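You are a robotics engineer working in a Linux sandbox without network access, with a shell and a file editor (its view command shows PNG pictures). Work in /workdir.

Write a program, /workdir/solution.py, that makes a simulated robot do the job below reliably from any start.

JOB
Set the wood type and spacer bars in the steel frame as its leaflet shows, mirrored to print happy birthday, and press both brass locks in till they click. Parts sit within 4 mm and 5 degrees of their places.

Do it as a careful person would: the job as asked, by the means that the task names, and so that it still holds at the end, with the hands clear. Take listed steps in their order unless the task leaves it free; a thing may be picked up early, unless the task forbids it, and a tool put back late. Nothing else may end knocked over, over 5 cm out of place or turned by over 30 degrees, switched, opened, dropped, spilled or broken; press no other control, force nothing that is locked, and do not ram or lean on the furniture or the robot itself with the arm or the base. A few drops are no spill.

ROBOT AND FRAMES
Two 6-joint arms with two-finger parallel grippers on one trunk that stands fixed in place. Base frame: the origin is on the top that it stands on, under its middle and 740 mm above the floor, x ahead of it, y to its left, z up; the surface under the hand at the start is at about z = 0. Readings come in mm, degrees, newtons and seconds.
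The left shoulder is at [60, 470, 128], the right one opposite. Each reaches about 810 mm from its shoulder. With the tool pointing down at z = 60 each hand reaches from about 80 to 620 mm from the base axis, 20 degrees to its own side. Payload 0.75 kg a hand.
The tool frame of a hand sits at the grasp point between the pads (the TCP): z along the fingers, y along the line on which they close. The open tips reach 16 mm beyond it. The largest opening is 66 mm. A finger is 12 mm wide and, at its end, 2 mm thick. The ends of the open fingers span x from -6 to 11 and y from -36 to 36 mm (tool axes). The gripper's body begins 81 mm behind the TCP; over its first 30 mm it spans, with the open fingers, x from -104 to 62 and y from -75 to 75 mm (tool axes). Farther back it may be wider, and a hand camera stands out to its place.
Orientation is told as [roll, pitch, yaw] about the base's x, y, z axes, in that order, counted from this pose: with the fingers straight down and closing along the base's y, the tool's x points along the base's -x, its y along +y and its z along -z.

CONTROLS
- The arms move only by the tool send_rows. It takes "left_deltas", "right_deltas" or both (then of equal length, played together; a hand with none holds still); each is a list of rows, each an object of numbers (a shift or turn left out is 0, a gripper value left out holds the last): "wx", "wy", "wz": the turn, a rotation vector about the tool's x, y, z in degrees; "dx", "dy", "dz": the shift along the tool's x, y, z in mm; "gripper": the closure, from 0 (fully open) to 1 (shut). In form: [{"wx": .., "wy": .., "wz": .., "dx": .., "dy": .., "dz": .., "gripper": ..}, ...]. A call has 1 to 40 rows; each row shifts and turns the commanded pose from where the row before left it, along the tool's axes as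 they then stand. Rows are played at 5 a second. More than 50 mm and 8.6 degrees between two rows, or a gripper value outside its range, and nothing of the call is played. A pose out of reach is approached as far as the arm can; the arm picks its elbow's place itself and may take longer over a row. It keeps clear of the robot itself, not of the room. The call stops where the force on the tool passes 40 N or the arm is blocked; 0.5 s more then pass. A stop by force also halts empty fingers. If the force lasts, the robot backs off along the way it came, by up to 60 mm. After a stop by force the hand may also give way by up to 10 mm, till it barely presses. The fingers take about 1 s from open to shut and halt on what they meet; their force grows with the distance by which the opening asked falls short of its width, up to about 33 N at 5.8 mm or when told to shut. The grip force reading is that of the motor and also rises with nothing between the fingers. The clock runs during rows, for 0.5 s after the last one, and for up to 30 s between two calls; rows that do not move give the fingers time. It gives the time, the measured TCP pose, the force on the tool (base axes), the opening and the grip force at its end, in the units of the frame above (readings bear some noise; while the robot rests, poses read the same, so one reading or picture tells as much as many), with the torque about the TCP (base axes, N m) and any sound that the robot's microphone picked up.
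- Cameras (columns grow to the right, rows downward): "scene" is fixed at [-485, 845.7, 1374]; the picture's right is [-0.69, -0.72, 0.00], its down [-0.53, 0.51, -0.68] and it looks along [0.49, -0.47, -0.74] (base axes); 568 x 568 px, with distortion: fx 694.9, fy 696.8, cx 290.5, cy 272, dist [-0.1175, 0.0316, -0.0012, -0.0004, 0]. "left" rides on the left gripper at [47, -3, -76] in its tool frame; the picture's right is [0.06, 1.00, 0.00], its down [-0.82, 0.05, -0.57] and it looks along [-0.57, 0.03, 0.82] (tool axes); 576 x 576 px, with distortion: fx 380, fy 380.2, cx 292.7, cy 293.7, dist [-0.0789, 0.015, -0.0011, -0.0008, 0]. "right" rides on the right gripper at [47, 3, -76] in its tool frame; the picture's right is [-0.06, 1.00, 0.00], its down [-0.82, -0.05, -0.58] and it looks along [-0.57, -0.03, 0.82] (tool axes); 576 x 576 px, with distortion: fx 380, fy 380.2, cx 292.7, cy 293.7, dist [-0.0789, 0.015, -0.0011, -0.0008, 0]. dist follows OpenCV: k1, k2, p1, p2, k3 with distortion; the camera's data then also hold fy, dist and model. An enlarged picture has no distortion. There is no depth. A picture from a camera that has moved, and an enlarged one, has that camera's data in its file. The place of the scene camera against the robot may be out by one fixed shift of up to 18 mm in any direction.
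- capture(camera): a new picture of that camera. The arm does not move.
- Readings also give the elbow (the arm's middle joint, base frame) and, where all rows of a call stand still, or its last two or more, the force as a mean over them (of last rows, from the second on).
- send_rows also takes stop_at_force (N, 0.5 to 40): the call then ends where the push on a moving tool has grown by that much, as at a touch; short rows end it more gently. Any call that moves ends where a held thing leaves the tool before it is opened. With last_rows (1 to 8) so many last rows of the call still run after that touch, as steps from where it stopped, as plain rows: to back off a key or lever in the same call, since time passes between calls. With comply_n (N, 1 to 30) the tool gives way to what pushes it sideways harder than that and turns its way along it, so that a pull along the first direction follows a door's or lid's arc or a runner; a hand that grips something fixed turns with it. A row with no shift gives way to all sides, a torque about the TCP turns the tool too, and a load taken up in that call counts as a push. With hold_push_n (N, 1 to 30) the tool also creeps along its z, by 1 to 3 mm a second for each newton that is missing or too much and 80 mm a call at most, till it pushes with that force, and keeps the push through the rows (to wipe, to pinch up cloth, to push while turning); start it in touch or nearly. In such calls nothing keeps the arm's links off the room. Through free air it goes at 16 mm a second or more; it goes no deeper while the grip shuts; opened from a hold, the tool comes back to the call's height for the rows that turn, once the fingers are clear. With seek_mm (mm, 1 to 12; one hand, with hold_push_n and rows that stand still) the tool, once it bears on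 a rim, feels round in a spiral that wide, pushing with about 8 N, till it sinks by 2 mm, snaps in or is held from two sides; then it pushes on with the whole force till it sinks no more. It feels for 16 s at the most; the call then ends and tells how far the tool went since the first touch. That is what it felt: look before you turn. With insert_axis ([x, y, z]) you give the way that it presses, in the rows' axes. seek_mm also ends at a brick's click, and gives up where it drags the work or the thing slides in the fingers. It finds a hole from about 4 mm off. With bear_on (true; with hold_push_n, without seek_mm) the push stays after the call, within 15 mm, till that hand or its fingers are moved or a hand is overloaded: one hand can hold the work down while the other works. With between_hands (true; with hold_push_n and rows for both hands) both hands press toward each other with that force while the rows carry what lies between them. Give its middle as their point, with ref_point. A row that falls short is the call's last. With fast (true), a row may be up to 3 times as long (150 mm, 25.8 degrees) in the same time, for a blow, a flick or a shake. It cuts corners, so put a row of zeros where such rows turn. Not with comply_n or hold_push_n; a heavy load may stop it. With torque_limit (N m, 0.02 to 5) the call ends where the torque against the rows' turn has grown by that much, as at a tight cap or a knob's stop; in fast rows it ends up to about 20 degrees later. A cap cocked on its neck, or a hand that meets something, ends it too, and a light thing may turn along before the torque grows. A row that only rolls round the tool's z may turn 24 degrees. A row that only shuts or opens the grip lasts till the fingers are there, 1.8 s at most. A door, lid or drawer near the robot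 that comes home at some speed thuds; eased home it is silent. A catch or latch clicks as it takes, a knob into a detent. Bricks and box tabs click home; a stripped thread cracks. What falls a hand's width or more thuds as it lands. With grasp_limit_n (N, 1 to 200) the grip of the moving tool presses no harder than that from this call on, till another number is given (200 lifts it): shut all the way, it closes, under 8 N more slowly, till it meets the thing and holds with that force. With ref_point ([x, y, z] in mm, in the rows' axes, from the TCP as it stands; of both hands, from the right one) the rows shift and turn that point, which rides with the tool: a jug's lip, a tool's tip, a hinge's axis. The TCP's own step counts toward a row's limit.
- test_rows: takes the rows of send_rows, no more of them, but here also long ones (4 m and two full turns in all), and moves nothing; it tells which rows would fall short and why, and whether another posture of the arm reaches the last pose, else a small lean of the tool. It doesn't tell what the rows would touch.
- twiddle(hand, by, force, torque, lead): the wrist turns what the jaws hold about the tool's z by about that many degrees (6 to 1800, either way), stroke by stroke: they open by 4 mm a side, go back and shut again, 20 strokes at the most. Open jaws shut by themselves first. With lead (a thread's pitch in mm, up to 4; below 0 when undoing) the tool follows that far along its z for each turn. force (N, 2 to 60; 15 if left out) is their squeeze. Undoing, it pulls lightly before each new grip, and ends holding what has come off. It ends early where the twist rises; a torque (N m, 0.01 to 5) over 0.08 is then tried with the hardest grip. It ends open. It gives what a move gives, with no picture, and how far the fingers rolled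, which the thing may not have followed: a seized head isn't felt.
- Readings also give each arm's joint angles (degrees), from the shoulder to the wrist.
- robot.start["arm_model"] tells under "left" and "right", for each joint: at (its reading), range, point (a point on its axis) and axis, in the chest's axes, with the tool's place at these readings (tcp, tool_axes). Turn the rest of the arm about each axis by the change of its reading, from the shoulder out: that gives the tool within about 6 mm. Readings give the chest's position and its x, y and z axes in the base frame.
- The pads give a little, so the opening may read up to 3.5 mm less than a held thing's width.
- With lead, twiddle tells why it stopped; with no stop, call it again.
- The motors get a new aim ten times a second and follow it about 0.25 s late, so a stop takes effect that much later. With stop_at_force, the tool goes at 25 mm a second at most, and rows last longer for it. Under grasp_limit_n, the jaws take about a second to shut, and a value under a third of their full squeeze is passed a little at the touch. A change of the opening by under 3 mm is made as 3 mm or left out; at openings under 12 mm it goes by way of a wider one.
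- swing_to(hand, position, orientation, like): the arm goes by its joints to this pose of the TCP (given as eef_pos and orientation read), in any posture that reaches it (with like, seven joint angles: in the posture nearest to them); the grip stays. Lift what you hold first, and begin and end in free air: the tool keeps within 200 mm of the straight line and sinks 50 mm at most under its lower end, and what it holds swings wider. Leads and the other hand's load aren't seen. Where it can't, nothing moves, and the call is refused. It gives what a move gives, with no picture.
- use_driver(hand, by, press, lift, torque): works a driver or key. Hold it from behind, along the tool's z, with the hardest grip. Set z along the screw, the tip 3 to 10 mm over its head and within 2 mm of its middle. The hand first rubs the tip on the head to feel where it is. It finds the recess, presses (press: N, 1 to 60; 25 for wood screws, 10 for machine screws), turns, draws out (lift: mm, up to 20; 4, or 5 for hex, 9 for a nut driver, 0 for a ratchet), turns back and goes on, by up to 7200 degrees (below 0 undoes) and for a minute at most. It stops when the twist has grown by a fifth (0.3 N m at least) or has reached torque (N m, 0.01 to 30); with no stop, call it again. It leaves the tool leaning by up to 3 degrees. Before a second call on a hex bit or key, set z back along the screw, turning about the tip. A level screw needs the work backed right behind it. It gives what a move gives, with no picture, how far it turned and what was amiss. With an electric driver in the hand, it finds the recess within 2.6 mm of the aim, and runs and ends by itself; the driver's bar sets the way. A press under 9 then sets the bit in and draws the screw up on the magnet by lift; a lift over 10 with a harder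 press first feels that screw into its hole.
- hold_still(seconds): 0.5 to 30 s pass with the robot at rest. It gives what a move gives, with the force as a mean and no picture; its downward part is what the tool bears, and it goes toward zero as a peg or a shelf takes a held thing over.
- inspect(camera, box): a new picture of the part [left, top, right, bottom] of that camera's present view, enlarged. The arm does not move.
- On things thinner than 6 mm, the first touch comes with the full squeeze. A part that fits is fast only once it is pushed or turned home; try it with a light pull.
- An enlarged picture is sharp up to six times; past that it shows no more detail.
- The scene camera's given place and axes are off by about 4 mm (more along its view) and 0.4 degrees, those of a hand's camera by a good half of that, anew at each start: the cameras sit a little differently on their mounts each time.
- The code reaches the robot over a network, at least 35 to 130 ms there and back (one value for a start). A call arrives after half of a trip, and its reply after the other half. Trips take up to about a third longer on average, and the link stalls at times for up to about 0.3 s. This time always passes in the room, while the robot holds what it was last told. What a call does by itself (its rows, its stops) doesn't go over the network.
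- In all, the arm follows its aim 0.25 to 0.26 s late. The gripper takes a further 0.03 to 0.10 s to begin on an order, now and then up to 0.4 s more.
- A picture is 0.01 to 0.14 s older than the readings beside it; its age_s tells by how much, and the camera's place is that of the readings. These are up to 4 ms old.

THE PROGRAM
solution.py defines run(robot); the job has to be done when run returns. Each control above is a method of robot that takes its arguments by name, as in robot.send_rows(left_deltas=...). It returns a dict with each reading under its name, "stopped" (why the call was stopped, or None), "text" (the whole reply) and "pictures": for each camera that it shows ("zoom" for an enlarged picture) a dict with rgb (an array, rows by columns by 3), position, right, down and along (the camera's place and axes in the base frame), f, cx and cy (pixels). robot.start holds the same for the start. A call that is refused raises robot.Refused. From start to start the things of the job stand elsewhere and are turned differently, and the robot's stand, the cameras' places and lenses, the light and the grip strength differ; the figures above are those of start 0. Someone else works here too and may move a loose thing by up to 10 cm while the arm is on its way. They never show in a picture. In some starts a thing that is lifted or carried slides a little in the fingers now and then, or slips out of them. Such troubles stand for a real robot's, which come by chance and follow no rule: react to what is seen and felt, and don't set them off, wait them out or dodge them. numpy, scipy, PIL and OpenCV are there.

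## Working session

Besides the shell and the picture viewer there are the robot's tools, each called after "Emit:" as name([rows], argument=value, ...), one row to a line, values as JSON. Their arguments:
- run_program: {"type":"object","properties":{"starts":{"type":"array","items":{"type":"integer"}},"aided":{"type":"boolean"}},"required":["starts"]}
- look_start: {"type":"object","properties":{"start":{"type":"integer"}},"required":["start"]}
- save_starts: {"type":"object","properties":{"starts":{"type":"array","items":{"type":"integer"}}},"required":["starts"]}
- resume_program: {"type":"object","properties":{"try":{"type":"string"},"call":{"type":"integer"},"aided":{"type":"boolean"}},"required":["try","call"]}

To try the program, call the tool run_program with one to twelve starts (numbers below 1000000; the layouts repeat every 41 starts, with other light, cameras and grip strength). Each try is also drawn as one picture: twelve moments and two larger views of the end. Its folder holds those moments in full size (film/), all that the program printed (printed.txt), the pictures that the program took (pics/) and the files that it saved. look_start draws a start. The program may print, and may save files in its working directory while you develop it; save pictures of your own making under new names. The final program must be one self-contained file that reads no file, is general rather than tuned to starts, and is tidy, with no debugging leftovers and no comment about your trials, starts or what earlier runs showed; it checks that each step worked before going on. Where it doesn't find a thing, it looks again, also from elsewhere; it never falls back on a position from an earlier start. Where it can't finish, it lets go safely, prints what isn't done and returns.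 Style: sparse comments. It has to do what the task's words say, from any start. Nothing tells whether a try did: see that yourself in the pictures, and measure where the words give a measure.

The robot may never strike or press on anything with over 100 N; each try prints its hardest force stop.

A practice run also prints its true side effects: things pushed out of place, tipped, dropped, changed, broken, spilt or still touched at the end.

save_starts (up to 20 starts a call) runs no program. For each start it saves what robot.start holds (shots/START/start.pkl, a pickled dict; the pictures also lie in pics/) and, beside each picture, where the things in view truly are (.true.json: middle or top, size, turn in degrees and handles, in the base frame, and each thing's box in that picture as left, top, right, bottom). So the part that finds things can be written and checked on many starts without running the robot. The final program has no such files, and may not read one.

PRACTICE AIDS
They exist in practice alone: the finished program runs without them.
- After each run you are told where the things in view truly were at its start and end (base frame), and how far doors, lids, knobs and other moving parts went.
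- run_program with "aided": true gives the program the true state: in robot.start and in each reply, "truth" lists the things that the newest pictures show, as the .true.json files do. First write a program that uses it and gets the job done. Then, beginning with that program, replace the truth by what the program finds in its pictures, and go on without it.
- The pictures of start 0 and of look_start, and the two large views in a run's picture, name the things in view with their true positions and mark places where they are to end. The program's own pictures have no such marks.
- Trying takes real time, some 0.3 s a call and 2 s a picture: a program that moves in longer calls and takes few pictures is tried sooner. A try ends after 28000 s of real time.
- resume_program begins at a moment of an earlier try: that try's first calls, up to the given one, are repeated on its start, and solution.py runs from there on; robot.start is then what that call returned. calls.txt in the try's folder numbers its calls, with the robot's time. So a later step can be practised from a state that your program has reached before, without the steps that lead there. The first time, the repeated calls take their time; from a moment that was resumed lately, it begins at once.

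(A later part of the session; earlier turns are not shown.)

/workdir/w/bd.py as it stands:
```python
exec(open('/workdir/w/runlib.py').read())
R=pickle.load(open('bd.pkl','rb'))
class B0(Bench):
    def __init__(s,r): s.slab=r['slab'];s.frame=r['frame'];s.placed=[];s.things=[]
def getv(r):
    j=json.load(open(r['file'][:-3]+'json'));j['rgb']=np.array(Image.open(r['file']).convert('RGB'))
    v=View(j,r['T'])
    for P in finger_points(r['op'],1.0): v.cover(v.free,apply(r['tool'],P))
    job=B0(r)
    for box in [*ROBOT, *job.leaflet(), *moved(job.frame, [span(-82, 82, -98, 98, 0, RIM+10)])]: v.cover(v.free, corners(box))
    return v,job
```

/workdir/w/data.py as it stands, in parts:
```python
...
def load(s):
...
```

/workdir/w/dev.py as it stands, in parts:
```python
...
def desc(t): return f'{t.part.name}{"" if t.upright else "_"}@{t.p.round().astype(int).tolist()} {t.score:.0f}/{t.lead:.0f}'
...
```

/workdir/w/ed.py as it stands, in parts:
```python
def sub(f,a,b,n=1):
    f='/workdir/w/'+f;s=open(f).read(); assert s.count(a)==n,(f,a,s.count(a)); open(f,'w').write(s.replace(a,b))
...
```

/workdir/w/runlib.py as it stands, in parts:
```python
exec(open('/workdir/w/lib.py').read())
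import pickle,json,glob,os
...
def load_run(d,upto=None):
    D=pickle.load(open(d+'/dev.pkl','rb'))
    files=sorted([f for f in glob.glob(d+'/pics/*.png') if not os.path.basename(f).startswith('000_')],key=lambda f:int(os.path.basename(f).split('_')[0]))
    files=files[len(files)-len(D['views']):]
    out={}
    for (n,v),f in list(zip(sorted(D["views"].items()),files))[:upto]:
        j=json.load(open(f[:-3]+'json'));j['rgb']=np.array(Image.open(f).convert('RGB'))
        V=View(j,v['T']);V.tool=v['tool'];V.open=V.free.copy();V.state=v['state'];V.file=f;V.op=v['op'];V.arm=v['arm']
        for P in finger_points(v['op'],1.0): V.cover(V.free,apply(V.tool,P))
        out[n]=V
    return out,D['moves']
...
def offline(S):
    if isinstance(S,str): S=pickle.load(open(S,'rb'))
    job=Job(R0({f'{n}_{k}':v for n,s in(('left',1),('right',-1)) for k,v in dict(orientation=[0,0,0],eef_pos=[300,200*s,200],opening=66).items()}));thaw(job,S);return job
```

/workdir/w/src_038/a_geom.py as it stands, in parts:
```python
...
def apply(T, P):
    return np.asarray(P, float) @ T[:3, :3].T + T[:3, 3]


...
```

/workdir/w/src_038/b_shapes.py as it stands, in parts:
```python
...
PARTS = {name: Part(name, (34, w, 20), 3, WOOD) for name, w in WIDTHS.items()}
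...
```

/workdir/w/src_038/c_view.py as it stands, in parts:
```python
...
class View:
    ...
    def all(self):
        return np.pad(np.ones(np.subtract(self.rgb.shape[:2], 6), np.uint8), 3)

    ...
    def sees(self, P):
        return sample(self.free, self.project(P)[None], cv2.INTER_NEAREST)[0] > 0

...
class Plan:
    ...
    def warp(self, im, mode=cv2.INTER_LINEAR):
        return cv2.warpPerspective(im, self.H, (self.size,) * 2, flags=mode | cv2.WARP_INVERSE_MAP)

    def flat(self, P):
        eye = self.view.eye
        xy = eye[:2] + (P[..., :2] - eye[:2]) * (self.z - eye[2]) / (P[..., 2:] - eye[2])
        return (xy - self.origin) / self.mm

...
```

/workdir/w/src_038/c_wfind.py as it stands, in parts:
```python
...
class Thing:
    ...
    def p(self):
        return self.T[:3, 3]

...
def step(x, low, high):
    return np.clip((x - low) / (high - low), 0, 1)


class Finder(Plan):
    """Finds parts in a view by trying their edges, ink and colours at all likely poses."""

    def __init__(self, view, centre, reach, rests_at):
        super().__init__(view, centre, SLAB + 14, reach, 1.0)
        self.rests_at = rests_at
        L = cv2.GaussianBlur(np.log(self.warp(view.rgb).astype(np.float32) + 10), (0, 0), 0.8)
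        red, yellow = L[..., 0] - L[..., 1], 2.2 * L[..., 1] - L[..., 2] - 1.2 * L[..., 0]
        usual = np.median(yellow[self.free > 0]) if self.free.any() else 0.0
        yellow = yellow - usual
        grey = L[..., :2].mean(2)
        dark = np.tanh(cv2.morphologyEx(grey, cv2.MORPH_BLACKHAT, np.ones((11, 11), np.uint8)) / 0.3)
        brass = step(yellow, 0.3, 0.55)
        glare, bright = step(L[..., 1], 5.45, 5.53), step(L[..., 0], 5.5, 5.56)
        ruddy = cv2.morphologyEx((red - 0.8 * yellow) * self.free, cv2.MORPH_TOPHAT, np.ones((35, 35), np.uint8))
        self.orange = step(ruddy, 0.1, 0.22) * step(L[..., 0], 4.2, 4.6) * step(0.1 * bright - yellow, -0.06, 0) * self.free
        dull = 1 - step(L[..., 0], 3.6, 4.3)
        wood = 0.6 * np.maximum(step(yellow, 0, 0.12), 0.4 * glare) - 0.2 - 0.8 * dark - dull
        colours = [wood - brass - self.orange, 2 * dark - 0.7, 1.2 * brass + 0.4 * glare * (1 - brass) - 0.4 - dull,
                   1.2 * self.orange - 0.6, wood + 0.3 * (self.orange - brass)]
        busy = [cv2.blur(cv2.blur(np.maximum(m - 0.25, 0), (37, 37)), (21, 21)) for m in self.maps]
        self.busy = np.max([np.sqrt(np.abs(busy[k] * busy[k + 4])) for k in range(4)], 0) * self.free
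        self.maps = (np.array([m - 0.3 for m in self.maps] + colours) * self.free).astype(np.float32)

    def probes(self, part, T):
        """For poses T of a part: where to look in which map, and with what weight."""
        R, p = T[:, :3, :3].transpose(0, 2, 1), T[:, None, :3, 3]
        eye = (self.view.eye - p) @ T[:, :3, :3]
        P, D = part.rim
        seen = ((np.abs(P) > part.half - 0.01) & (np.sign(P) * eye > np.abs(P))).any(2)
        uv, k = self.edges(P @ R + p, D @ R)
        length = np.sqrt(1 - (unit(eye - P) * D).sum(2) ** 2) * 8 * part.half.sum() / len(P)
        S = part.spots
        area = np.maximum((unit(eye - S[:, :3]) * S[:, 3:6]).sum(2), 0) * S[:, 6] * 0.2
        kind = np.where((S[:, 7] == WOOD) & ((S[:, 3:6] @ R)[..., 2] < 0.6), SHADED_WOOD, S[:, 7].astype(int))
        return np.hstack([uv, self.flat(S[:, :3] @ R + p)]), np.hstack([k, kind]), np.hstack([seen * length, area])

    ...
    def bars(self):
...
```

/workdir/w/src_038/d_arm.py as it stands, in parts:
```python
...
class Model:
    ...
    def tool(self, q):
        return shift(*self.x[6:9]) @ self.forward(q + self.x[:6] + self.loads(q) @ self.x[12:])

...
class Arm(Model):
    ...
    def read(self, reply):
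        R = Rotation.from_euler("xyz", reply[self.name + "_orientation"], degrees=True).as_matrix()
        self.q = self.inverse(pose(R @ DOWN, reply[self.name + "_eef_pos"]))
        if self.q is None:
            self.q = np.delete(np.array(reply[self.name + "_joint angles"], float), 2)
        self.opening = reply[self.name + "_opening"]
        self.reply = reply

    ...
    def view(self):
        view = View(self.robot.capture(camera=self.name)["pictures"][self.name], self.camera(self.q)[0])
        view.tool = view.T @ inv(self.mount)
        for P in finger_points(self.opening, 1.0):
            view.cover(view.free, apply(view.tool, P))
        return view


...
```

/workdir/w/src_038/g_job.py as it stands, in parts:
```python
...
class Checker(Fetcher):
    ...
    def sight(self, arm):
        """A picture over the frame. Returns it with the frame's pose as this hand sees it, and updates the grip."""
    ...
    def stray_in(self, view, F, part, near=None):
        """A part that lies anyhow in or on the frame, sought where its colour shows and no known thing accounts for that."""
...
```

View /workdir/w/a.png

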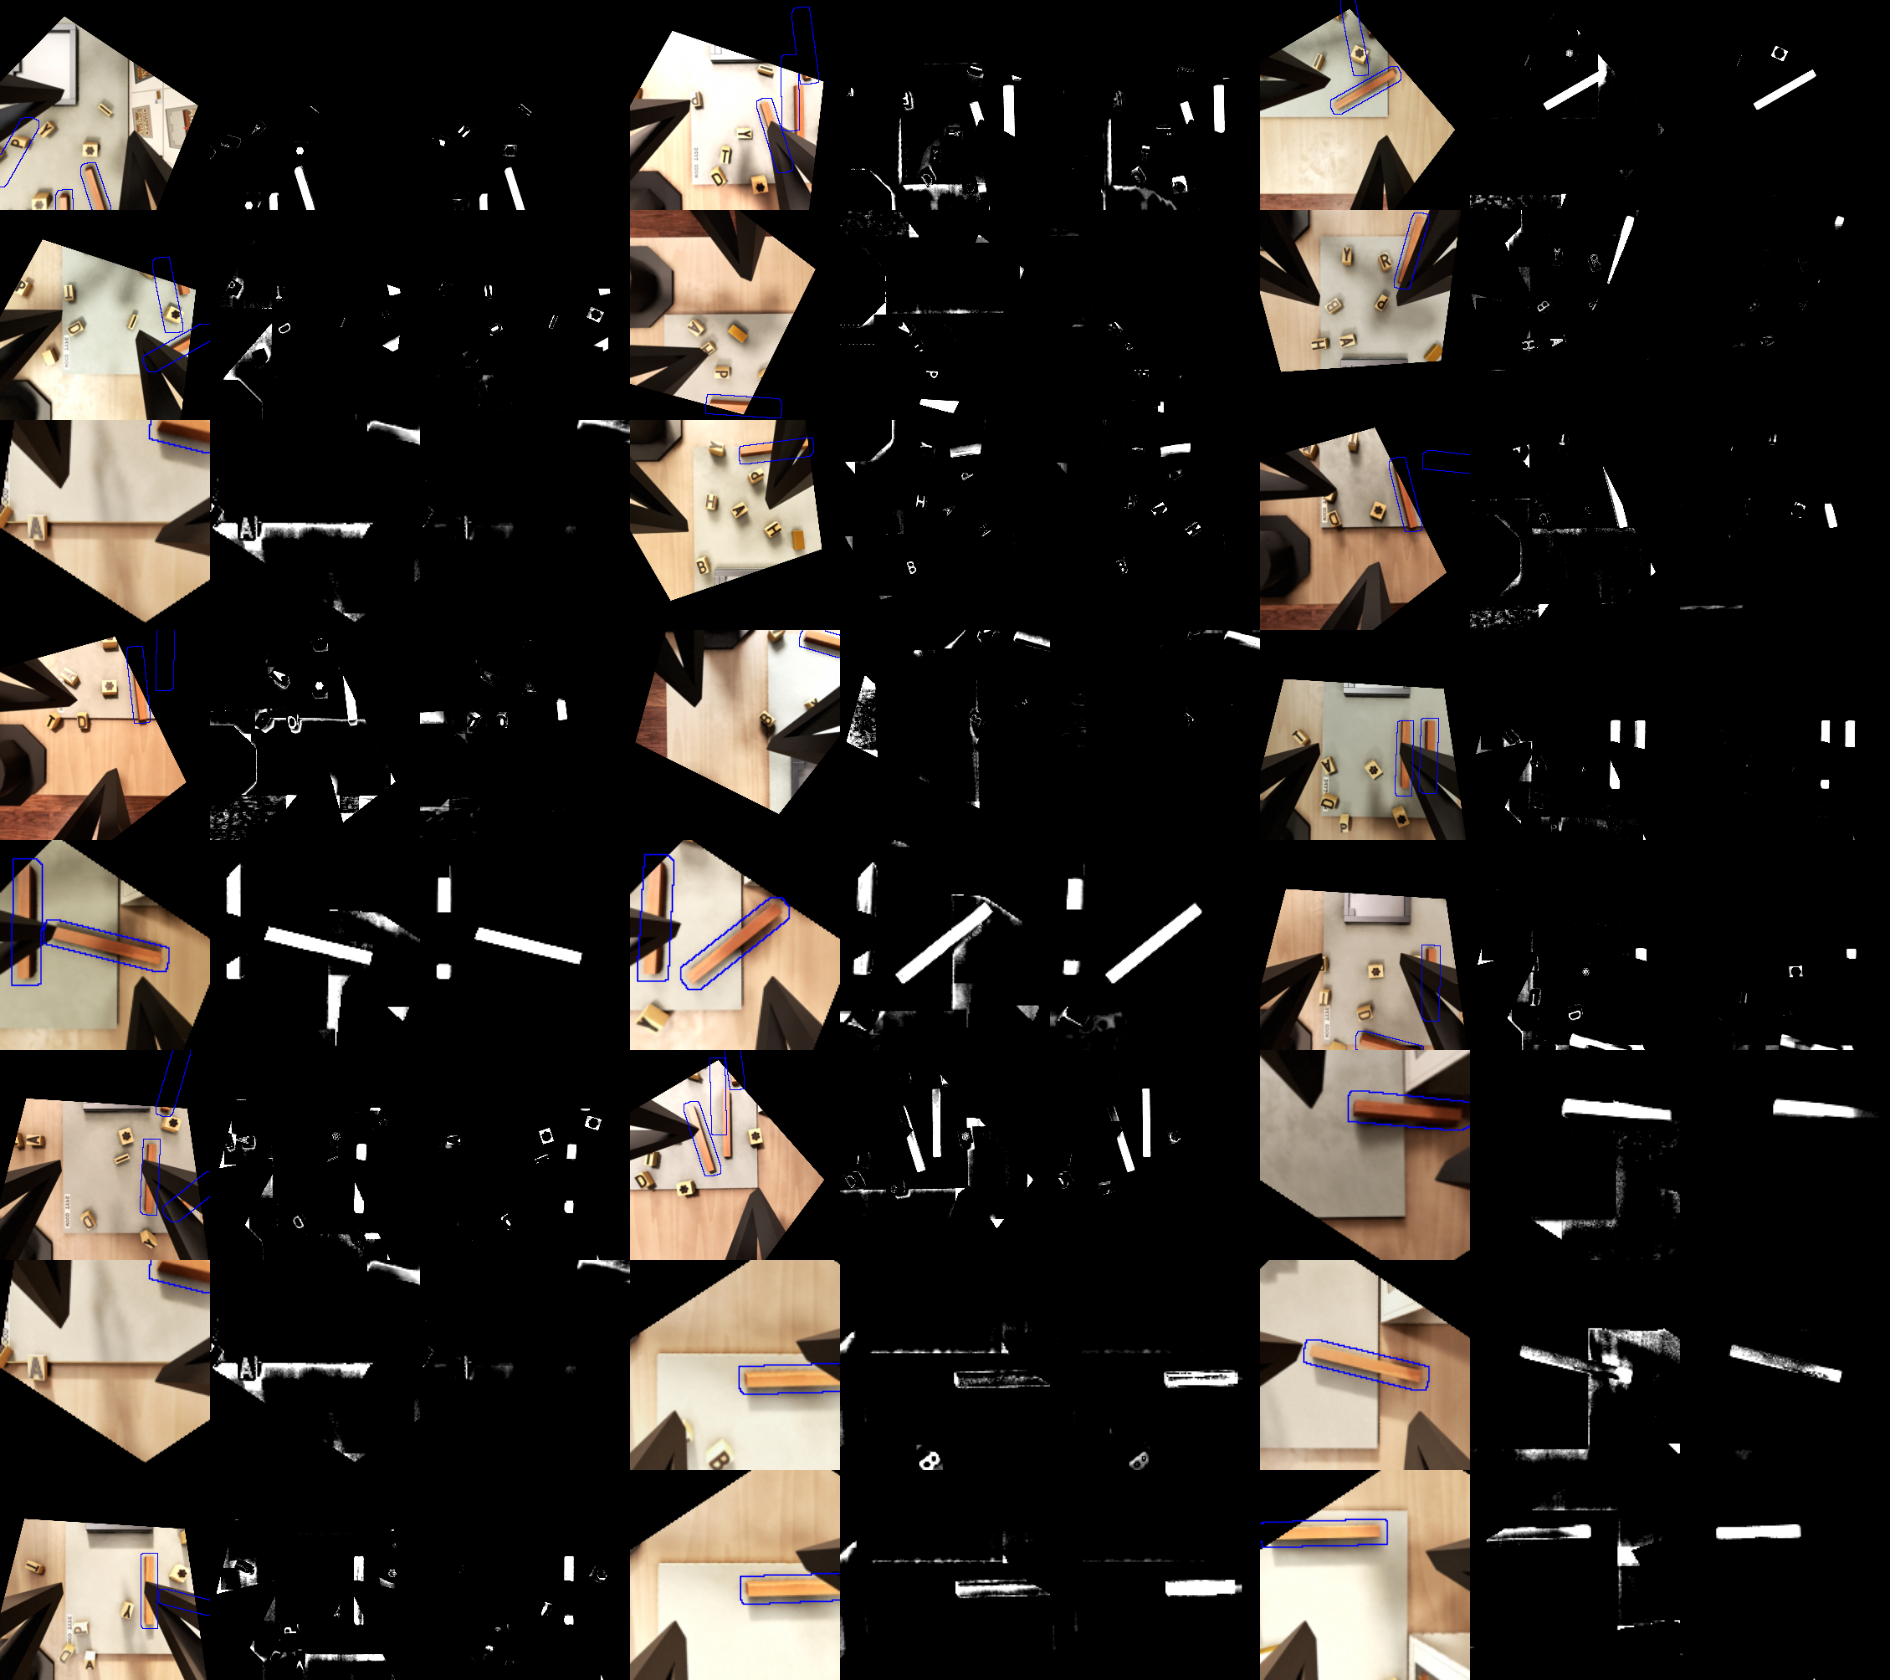

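```bash
cd /workdir/w; cat > t_bt.py <<'E'
exec(open('bd.py').read())
from multiprocessing import Pool
cv2.setNumThreads(1)
def neworange(f,v,lo,hi,al,b):
    rgb=cv2.GaussianBlur(f.warp(v.rgb).astype(np.float32),(0,0),0.8);L=np.log(rgb+10)
    yellow=L@np.float32([-1.2,2.2,-1]);yellow-=np.median(yellow[f.free>0]);bright=step(L[...,0],5.5,5.56)
    s=rgb[...,0]-rgb[...,1]+al*bright*(rgb[...,1]-rgb[...,2])
    s[f.free==0]=np.percentile(s[f.free>0],80)
    s=cv2.morphologyEx(s,cv2.MORPH_TOPHAT,np.ones((35,35),np.uint8))
    return step(s,lo,hi)*step(b*bright-yellow,-.06,0)*f.free
VAR=[None,(15,35,0,.3),(14,34,.25,.3)]
def one(i):
    r=R[i];v,job=getv(r)
    f=Finder(v,v.eye if r['survey'] else r['c'],250 if r['survey'] else 150,job.rests_at);out=[]
    vis=[]
    for T in r['bars']:
        P=apply(T,PARTS['bar'].rim[0]);vis.append((v.sees(P)&(np.abs(f.flat(P)-f.size/2)<f.size/2-4).all(1)).mean())
    for a in VAR:
        if a: f.orange=neworange(f,v,*a);f.maps[PARTS['bar'].colour]=(1.2*f.orange-.6)*f.free
        out.append([(t.T,t.score,t.lead,t.quality,t.whole) for t in f.bars() if -30 < t.p[0] < 640 and abs(t.p[1]) < 580])
    return i,vis,out
if __name__=='__main__':
    I=[i for i,r in enumerate(R) if r['nb']==3 and (not r['survey'] or i%3==0 or r['d']=='038_start124')]
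    print(len(I));pickle.dump(Pool(2).map(one,I,8),open('bt.pkl','wb'))
E
export OMP_NUM_THREADS=1 OPENBLAS_NUM_THREADS=1; time python3 t_bt.py; cat > t_bu.py <<'E'
exec(open('bd.py').read())
X=pickle.load(open('bt.pkl','rb'))
for k in range(len(X[0][2])):
    hit=[];miss=[];false=[];rest=0
    for i,vis,out in X:
        r=R[i];used=set()
        for T,w in zip(r['bars'],vis):
            m=[j for j,o in enumerate(out[k]) if (np.abs(apply(inv(T),o[0][:3,3]))<(14,90,14)).all() and abs(o[0][:3,1]@T[:3,1])>.97];used|=set(m)
            if w>.85:
                if m and abs(apply(inv(T),out[k][m[0]][0][:3,3])[1])<8: hit.append(out[k][m[0]][1]);rest+=(not r['survey'])*((abs(T[2,2])>.75)!=(abs(out[k][m[0]][0][2,2])>.75))
                else: miss.append((r['d'],r['n'],len(m)))
        false+=[(r['d'],r['n'],int(o[1])) for j,o in enumerate(out[k]) if j not in used]
    print(k,'hit',len(hit),np.percentile(hit,[2,5,10,25,50]).round(),'wrong rest',rest,'miss',len(miss),'false',len(false));print('  miss',miss);print('  false',false)
E
python3 t_bu.py
```

```text
683
0 hit 287 [276. 363. 396. 451. 480.] wrong rest 5 miss 38 false 60
  miss [('027_start14', 40, 1), ('027_start4', 40, 1), ('027_start44', 42, 0), ('027_start50', 40, 0), ('028_start21', 44, 1), ('028_start21', 53, 1), ('035_start115', 42, 0), ('035_start115', 691, 0), ('035_start72', 40, 0), ('035_start83', 42, 0), ('036_start101', 40, 0), ('036_start134', 40, 0), ('036_start134', 55, 0), ('036_start51', 42, 0), ('036_start51', 55, 0), ('036_start51', 57, 0), ('036_start51', 475, 0), ('036_start58', 44, 1), ('037_start65', 40, 0), ('037_start85', 42, 0), ('037_start95', 56, 0), ('037_start96', 40, 0), ('038_start124', 28, 0), ('038_start124', 40, 0), ('038_start124', 42, 0), ('038_start124', 203, 0), ('038_start124',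 205, 0), ('038_start124', 221, 0), ('038_start124', 251, 0), ('038_start124', 254, 0), ('038_start124', 279, 0), ('038_start124', 281, 0), ('038_start124', 468, 0), ('038_start124', 787, 0), ('038_start124', 821, 0), ('038_start124', 823, 0), ('038_start136', 455, 0), ('038_start136', 464, 0)]
  false [('027_start10', 44, 415), ('027_start50', 40, 619), ('032_start71', 55, 384), ('032_start93', 44, 258), ('032_start93', 44, 352), ('035_start115', 50, 265), ('035_start73', 28, 562), ('035_start73', 37, 380), ('035_start73', 56, 473), ('036_start101', 40, 470), ('036_start101', 67, 473), ('036_start101', 218, 504), ('036_start134', 40, 597), ('036_start134', 55, 466), ('036_start148', 212, 487), ('036_start45', 213, 241), ('036_start51', 34, 424), ('036_start51', 226, 314), ('036_start51', 471, 210), ('037_start105', 53, 316), ('037_start105', 55, 472), ('037_start105', 449, 303), ('037_start95', 56, 446), ('038_start108', 44, 392), ('038_start108', 55, 249), ('038_start108', 233, 435), ('038_start108', 239, 484), ('038_start120', 238, 507), ('038_start124', 44, 335), ('038_start124', 290, 269), ('038_start124', 299, 206), ('038_start124', 320, 275), ('038_start124', 326, 342), ('038_start124', 328, 256), ('038_start124', 342, 381), ('038_start124', 344, 268), ('038_start124', 346, 304), ('038_start124', 348, 253), ('038_start124', 352, 309), ('038_start124', 364, 238), ('038_start124', 390, 377), ('038_start124', 392, 236), ('038_start124', 398, 235), ('038_start124', 404, 226), ('038_start124', 408, 216), ('038_start124', 420, 361), ('038_start124', 422, 315), ('038_start124', 426, 200), ('038_start124', 434, 299), ('038_start124', 444, 242), ('038_start124', 452, 338), ('038_start124', 457, 391), ('038_start124', 505, 301), ('038_start124', 792, 343), ('038_start124',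 794, 304), ('038_start124', 797, 254), ('038_start132', 62, 653), ('038_start132', 69, 381), ('038_start132', 217, 494), ('038_start68', 55, 212)]
1 hit 308 [347. 393. 416. 455. 481.] wrong rest 13 miss 17 false 33
  miss [('027_start14', 40, 1), ('027_start4', 40, 1), ('027_start44', 42, 0), ('027_start50', 40, 0), ('028_start21', 44, 1), ('028_start21', 53, 1), ('032_start64', 40, 0), ('032_start71', 40, 0), ('035_start83', 42, 0), ('036_start101', 40, 0), ('036_start134', 40, 0), ('036_start134', 55, 0), ('037_start85', 42, 0), ('037_start95', 56, 0), ('037_start96', 40, 0), ('038_start124', 254, 0), ('038_start124', 823, 0)]
  false [('027_start50', 40, 618), ('032_start77', 44, 202), ('035_start73', 28, 548), ('035_start73', 37, 380), ('035_start73', 56, 474), ('036_start101', 40, 471), ('036_start101', 67, 470), ('036_start101', 218, 507), ('036_start134', 40, 543), ('036_start134', 55, 468), ('036_start148', 212, 487), ('036_start45', 213, 243), ('036_start51', 226, 241), ('037_start105', 53, 295), ('037_start105', 55, 472), ('037_start95', 56, 446), ('038_start108', 233, 471), ('038_start108', 239, 505), ('038_start120', 238, 507), ('038_start124', 299, 483), ('038_start124', 322, 415), ('038_start124', 457, 389), ('038_start124', 463, 399), ('038_start124', 492, 505), ('038_start124', 503, 431), ('038_start124', 505, 481), ('038_start124', 507, 510), ('038_start124', 518, 401), ('038_start124', 520, 476), ('038_start124', 531, 435), ('038_start132', 62, 633), ('038_start132', 69, 342), ('038_start132', 217, 494)]
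2 hit 311 [360. 399. 419. 457. 483.] wrong rest 16 miss 14 false 32
  miss [('027_start14', 40, 1), ('027_start4', 40, 1), ('027_start44', 42, 0), ('027_start50', 40, 0), ('028_start21', 44, 1), ('028_start21', 53, 1), ('032_start64', 40, 0), ('032_start71', 40, 0), ('035_start83', 42, 0), ('036_start101', 40, 0), ('036_start134', 40, 0), ('036_start134', 55, 0), ('037_start85', 42, 0), ('037_start95', 56, 0)]
  false [('027_start50', 40, 618), ('035_start73', 28, 550), ('035_start73', 37, 382), ('035_start73', 56, 474), ('036_start101', 40, 471), ('036_start101', 67, 470), ('036_start101', 218, 507), ('036_start134', 40, 546), ('036_start134', 55, 468), ('036_start148', 212, 487), ('036_start45', 213, 263), ('036_start51', 471, 231), ('037_start105', 53, 297), ('037_start105', 55, 472), ('037_start95', 56, 445), ('038_start108', 233, 472), ('038_start108', 239, 510), ('038_start120', 238, 507), ('038_start124', 299, 480), ('038_start124', 322, 423), ('038_start124', 457, 388), ('038_start124', 463, 433), ('038_start124', 492, 506), ('038_start124', 503, 431), ('038_start124', 505, 480), ('038_start124', 507, 513), ('038_start124', 518, 400), ('038_start124', 520, 490), ('038_start124', 531, 438), ('038_start132', 62, 635), ('038_start132', 69, 269), ('038_start132', 217, 494)]
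real	1m11.165s
user	2m8.416s
sys	0m10.961s
```

```bash
cd /workdir/w; cat > t_bv.py <<'E'
exec(open('bd.py').read())
X=pickle.load(open('bt.pkl','rb'))
for i,vis,out in X:
    r=R[i]
    if r['survey']: continue
    for T,w in zip(r['bars'],vis):
        if w<.85: continue
        o=[next((o for o in out[k] if (np.abs(apply(inv(T),o[0][:3,3]))<(14,8,14)).all()),None) for k in range(len(out))]
        up=[x and abs(x[0][2,2])>.75 for x in o]
        if any(u is not None and u!=(abs(T[2,2])>.75) for u in up): print(r['d'],r['n'],T[:3,3].round(),abs(T[2,2])>.75,[x and (int(u),round(x[1]),round(x[2]),round(float(x[0][2,3]),1)) for x,u in zip(o,up)])
E
python3 t_bv.py; grep -c "" /dev/null; grep -H "True open 1[5-6].[0-9]/15.0\|True open 1[34].[0-9]/17.0" ../runs/0[23]*/log.txt | cut -c9-80; grep -h "True open 1[34].[0-9]/15.0" ../runs/0[23]*/log.txt | wc -l
```

```text
036_start101 227 [446. 154.  18.] True [(0, 391, 36, 18.4), (0, 367, 7, 17.4), (0, 367, 5, 17.3)]
037_start100 285 [ 473. -358.   16.] True [(0, 431, 83, 19.3), (0, 419, 45, 18.4), (0, 422, 44, 18.4)]
037_start87 460 [ 415. -286.   17.] True [(1, 633, 110, 16.1), (0, 499, 121, 16.7), (0, 501, 118, 16.7)]
038_start124 203 [519. 276.  17.] False [None, (1, 494, 118, 15.2), (1, 494, 87, 15.1)]
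038_start124 205 [519. 276.  17.] False [None, (1, 263, 25, 16.6), (1, 267, 26, 16.6)]
038_start124 221 [519. 276.  17.] False [None, (1, 504, 117, 15.5), (1, 588, 144, 15.4)]
038_start124 251 [519. 276.  17.] False [None, (1, 444, 69, 17.5), (1, 530, 192, 17.5)]
038_start124 254 [ 411. -369.   17.] False [None, None, (1, 416, 84, 16.1)]
038_start124 257 [519. 276.  17.] False [(0, 210, 13, 19.8), (1, 467, 19, 15.3), (1, 474, 12, 15.3)]
038_start124 259 [519. 276.  17.] False [(1, 268, 46, 16.1), (1, 426, 81, 16.0), (1, 502, 79, 16.0)]
038_start124 277 [ 411. -369.   17.] False [(0, 294, 108, 18.0), (1, 562, 49, 17.0), (1, 564, 41, 16.9)]
038_start124 279 [ 411. -369.   17.] False [None, (1, 496, 102, 16.1), (1, 495, 99, 16.1)]
038_start124 281 [ 411. -369.   17.] False [None, (1, 500, 18, 16.8), (1, 565, 28, 16.7)]
038_start124 821 [ 411. -369.   17.] False [None, (1, 497, 25, 16.2), (1, 500, 24, 16.2)]
038_start124 823 [ 411. -369.   17.] False [None, None, (1, 383, 24, 17.0)]
038_start156 659 [395. 236.  19.] True [(0, 403, 161, 17.3), (1, 526, 117, 17.7), (1, 529, 116, 17.7)]
038_start68 55 [457. 238.  18.] True [(0, 391, 129, 16.4), (1, 512, 124, 15.2), (0, 392, 157, 16.4)]
0
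028_start26/log.txt:  [473] pick right True open 13.9/17.0 tilt -0 q [ 1
028_start26/log.txt:  [481] pick right True open 13.9/17.0 tilt 25 q [ 4
031_start35/log.txt:  [59] pick left True open 15.9/15.0 tilt 22 q [ -5.
031_start42/log.txt:  [105] pick left True open 13.8/17.0 tilt 0 q [59. 
038_start124/log.txt:  [263] pick left True open 15.8/15.0 tilt 0 q [25.
038_start124/log.txt:  [496] pick left True open 15.8/15.0 tilt -0 q [ 5
038_start124/log.txt:  [511] pick left True open 16.0/15.0 tilt 0 q [ 52
038_start124/log.txt:  [524] pick left True open 16.0/15.0 tilt 0 q [ 52
4
```

```bash
cd /workdir/w; python3 - <<'E'
from ed import sub
sub('src/c_wfind.py','''        L = cv2.GaussianBlur(np.log(self.warp(view.rgb).astype(np.float32) + 10), (0, 0), 0.8)
        red, yellow = L[..., 0] - L[..., 1], 2.2 * L[..., 1] - L[..., 2] - 1.2 * L[..., 0]
        usual = np.median(yellow[self.free > 0]) if self.free.any() else 0.0
        yellow = yellow - usual
''','''        rgb = self.warp(view.rgb).astype(np.float32)
        rgb, L = (cv2.GaussianBlur(m, (0, 0), 0.8) for m in (rgb, np.log(rgb + 10)))
        red, yellow = L[..., 0] - L[..., 1], 2.2 * L[..., 1] - L[..., 2] - 1.2 * L[..., 0]
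        yellow -= self.usual(yellow, 50)
''',1)
sub('src/c_wfind.py','''        ruddy = cv2.morphologyEx((red - 0.8 * yellow) * self.free, cv2.MORPH_TOPHAT, np.ones((35, 35), np.uint8))
        self.orange = step(ruddy, 0.1, 0.22) * step(L[..., 0], 4.2, 4.6) * step(0.1 * bright - yellow, -0.06, 0) * self.free
''','''        ruddy = step(narrow((red - 0.8 * yellow) * self.free), 0.1, 0.22) * step(L[..., 0], 4.2, 4.6)
        ruddy *= step(0.1 * bright - yellow, -0.06, 0)
        # Where red is overexposed, a bar looks yellower.
        vivid = rgb[..., 0] - rgb[..., 1] + 0.25 * bright * (rgb[..., 1] - rgb[..., 2])
        vivid[self.free == 0] = self.usual(vivid, 80)
        self.orange = step(narrow(vivid), 14, 34) * step(0.3 * bright - yellow, -0.06, 0) * self.free
''',1)
sub('src/c_wfind.py','[wood - brass - self.orange,','[wood - brass - ruddy,',1)
sub('src/c_wfind.py','wood + 0.3 * (self.orange - brass)]','wood + 0.3 * (ruddy - brass)]',1)
sub('src/c_wfind.py','''class Finder(Plan):''','''def narrow(m):
    """What stands out from a map in patches up to 35 mm wide."""
    return cv2.morphologyEx(m, cv2.MORPH_TOPHAT, np.ones((35, 35), np.uint8))


class Finder(Plan):''',1)
sub('src/c_wfind.py','''    def probes(self, part, T):''','''    def usual(self, m, percent):
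        return np.percentile(m[self.free > 0], percent) if self.free.any() else 0.0

    def probes(self, part, T):''',1)
E
cat > t_sb.py <<'E'
import sys
src=sys.argv[1]
exec(open('runlib.py').read().replace("exec(open('/workdir/w/lib.py').read())","exec(open('/workdir/w/lib.py').read().replace('/w/src/','/w/%s/'))"%src))
import re
from multiprocessing import Pool
cv2.setNumThreads(1)
def one(a):
    d,ns=a;V,_=load_run(d);out=[]
    if ns is None:
        ns=[n for n,v in V.items() if v.state['d']['slab'] and v.state['placed'] and v.tool[2,3]>135 and norm(v.tool[:2,3]-v.state['d']['frame'][:2,3])<40 and not any(a['held'] for a in v.state['arms'])]
        ns=ns[1::max(len(ns)//3,1)][:3];tag='neg'
    else: tag='log'
    for n in ns:
        v=V[n];job=offline(v.state);arm=job.active;arm.view=lambda:v
        if arm.held: continue
        try: view,F=job.sight(arm)
        except Mishap: continue
        s=job.stray_in(view,F,PARTS['bar']);out.append((tag,d[8:],n,s and desc(s)))
    return out
if __name__=='__main__':
    A=[]
    for d in sorted(glob.glob('../runs/03[2-8]_*')):
        if not os.path.exists(d+'/log.txt') or not os.path.exists(d+'/dev.pkl'): continue
        ns=[int(m) for m in re.findall(r'\[(\d+)\] stray_in bar',open(d+'/log.txt').read())]
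        if ns: A.append((d,ns))
    A+=[(d,None) for d in sorted(glob.glob('../runs/038_*'))+['../runs/036_start51','../runs/035_start115','../runs/036_start101']]
    for o in sum(Pool(2).map(one,A,1),[]): print(*o)
E
export OMP_NUM_THREADS=1 OPENBLAS_NUM_THREADS=1; time python3 t_sb.py src_038 > /tmp/o.txt; python3 t_sb.py src > /tmp/n.txt; paste /tmp/o.txt <(cut -d' ' -f4- /tmp/n.txt) | grep -v "None	None"; wc -l /tmp/n.txt
```

```text
log 038_start124 368 bar@[368, -7, 47] 226/0	None
log 038_start124 371 None	bar@[287, 185, 15] 371/0
log 038_start124 376 bar@[379, -7, 55] 195/0	None
log 038_start124 378 None	bar@[287, 185, 14] 289/0
neg 038_start124 376 bar@[379, -7, 55] 195/0	None
neg 038_start69 822 bar@[390, 4, 44] 279/0	None
60 /tmp/n.txt
real	1m20.193s
user	2m28.551s
sys	0m3.238s
```

```bash
cd /workdir/w; grep -l "stray_in bar (" ../runs/*/log.txt; sed -i "s#glob.glob('../runs/03\[2-8\]_\*')#glob.glob('../runs/02[6-9]_*')+glob.glob('../runs/03[01]_*')#; s#^    A+=.*##" t_sb.py; export OMP_NUM_THREADS=1 OPENBLAS_NUM_THREADS=1; python3 t_sb.py src_038 > /tmp/o.txt; python3 t_sb.py src > /tmp/n.txt; paste /tmp/o.txt <(cut -d' ' -f4- /tmp/n.txt) | grep -v "None	None"; wc -l /tmp/n.txt
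```

```text
../runs/028_start26/log.txt
../runs/029_start26/log.txt
../runs/031_start40/log.txt
../runs/031_start42/log.txt
../runs/031_start43/log.txt
../runs/031_start78/log.txt
../runs/038_start124/log.txt
log 028_start26 518 bar@[337, -20, 38] 516/0	bar@[338, -14, 36] 524/0
log 028_start26 526 bar@[337, -14, 34] 507/0	bar@[337, -15, 34] 514/0
log 028_start26 528 bar@[337, -32, 48] 413/0	None
log 028_start26 533 bar@[332, -22, 39] 490/0	bar@[332, -22, 39] 502/0
log 028_start26 535 bar@[332, -11, 51] 283/0	None
log 028_start26 541 bar@[332, -22, 39] 514/0	bar@[332, -22, 39] 518/0
log 028_start26 543 bar@[332, -8, 47] 374/0	None
log 028_start26 550 bar@[332, -23, 39] 523/0	bar@[332, -23, 39] 523/0
log 028_start26 559 bar@[332, -22, 39] 505/0	bar@[332, -22, 39] 506/0
log 028_start26 561 bar@[331, -21, 46] 258/0	None
log 028_start26 568 bar@[332, -24, 39] 524/0	bar@[332, -24, 39] 524/0
log 028_start26 571 bar@[333, -8, 47] 366/0	None
log 028_start26 577 bar@[332, -21, 39] 487/0	bar@[332, -22, 40] 487/0
log 028_start26 585 bar@[327, -22, 41] 538/0	bar@[327, -22, 41] 544/0
log 028_start26 587 bar@[326, -39, 43] 363/0	None
log 028_start26 594 bar@[327, -23, 42] 543/0	bar@[327, -23, 42] 542/0
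log 028_start26 597 bar@[327, -39, 46] 352/0	None
log 028_start26 603 bar@[323, -28, 40] 503/0	bar@[323, -30, 39] 513/0
log 028_start26 605 bar@[324, -36, 45] 216/0	None
log 028_start26 611 bar@[323, -31, 39] 528/0	bar@[323, -31, 39] 528/0
log 028_start26 613 bar@[325, -37, 52] 227/0	None
log 028_start26 619 bar@[323, -28, 40] 511/0	bar@[323, -29, 39] 510/0
log 028_start26 621 bar@[324, -33, 40] 345/0	None
log 028_start26 628 bar@[337, -15, 33] 546/0	bar@[337, -13, 35] 539/0
log 028_start26 630 bar@[338, -30, 34] 422/0	bar@[338, -50, 35] 374/0
log 029_start26 546 bar@[392, -1, 45] 235/0	None
log 029_start26 565 bar@[390, -19, 41] 213/0	bar@[391, -6, 37] 189/0
log 029_start26 579 bar@[332, -35, 46] 200/0	None
log 029_start26 587 bar@[331, 29, 41] 240/0	None
log 029_start26 593 bar@[393, 9, 42] 204/0	None
log 029_start26 595 bar@[332, 13, 41] 235/0	bar@[333, 21, 48] 240/0
log 029_start26 600 bar@[393, 0, 41] 208/0	None
log 029_start26 619 bar@[393, -2, 40] 228/0	None
log 029_start26 636 bar@[334, -5, 42] 375/0	bar@[334, 1, 43] 384/0
log 029_start26 644 bar@[334, -5, 41] 386/0	bar@[334, 1, 42] 390/0
log 029_start26 646 bar@[331, -13, 46] 187/0	None
log 029_start26 654 bar@[331, -9, 47] 201/0	None
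log 029_start26 678 bar@[330, 9, 42] 296/0	None
log 029_start26 688 bar@[337, -36, 44] 237/0	None
log 029_start26 693 bar@[334, 1, 42] 385/0	bar@[334, 11, 43] 380/0
log 031_start40 328 bar@[337, -48, 23] 547/0	bar@[336, -49, 23] 538/0
log 031_start42 81 bar@[342, 0, 23] 688/0	bar@[342, 0, 23] 688/0
log 031_start42 90 bar@[342, 2, 24] 687/0	bar@[342, 2, 24] 690/0
log 031_start42 99 bar@[345, 3, 17] 548/0	bar@[344, 3, 17] 551/0
log 031_start42 101 bar@[346, 1, 21] 380/0	bar@[346, 1, 21] 380/0
log 031_start43 341 bar@[357, 50, 45] 358/0	bar@[357, 48, 44] 585/0
log 031_start43 344 bar@[353, 72, 52] 189/0	bar@[356, 48, 47] 396/0
log 031_start78 570 bar@[225, 0, 22] 547/0	bar@[225, 0, 22] 536/0
log 031_start78 572 bar@[228, 3, 24] 271/0	None
log 031_start78 578 bar@[225, -1, 22] 575/0	bar@[225, -1, 22] 574/0
82 /tmp/n.txt
```

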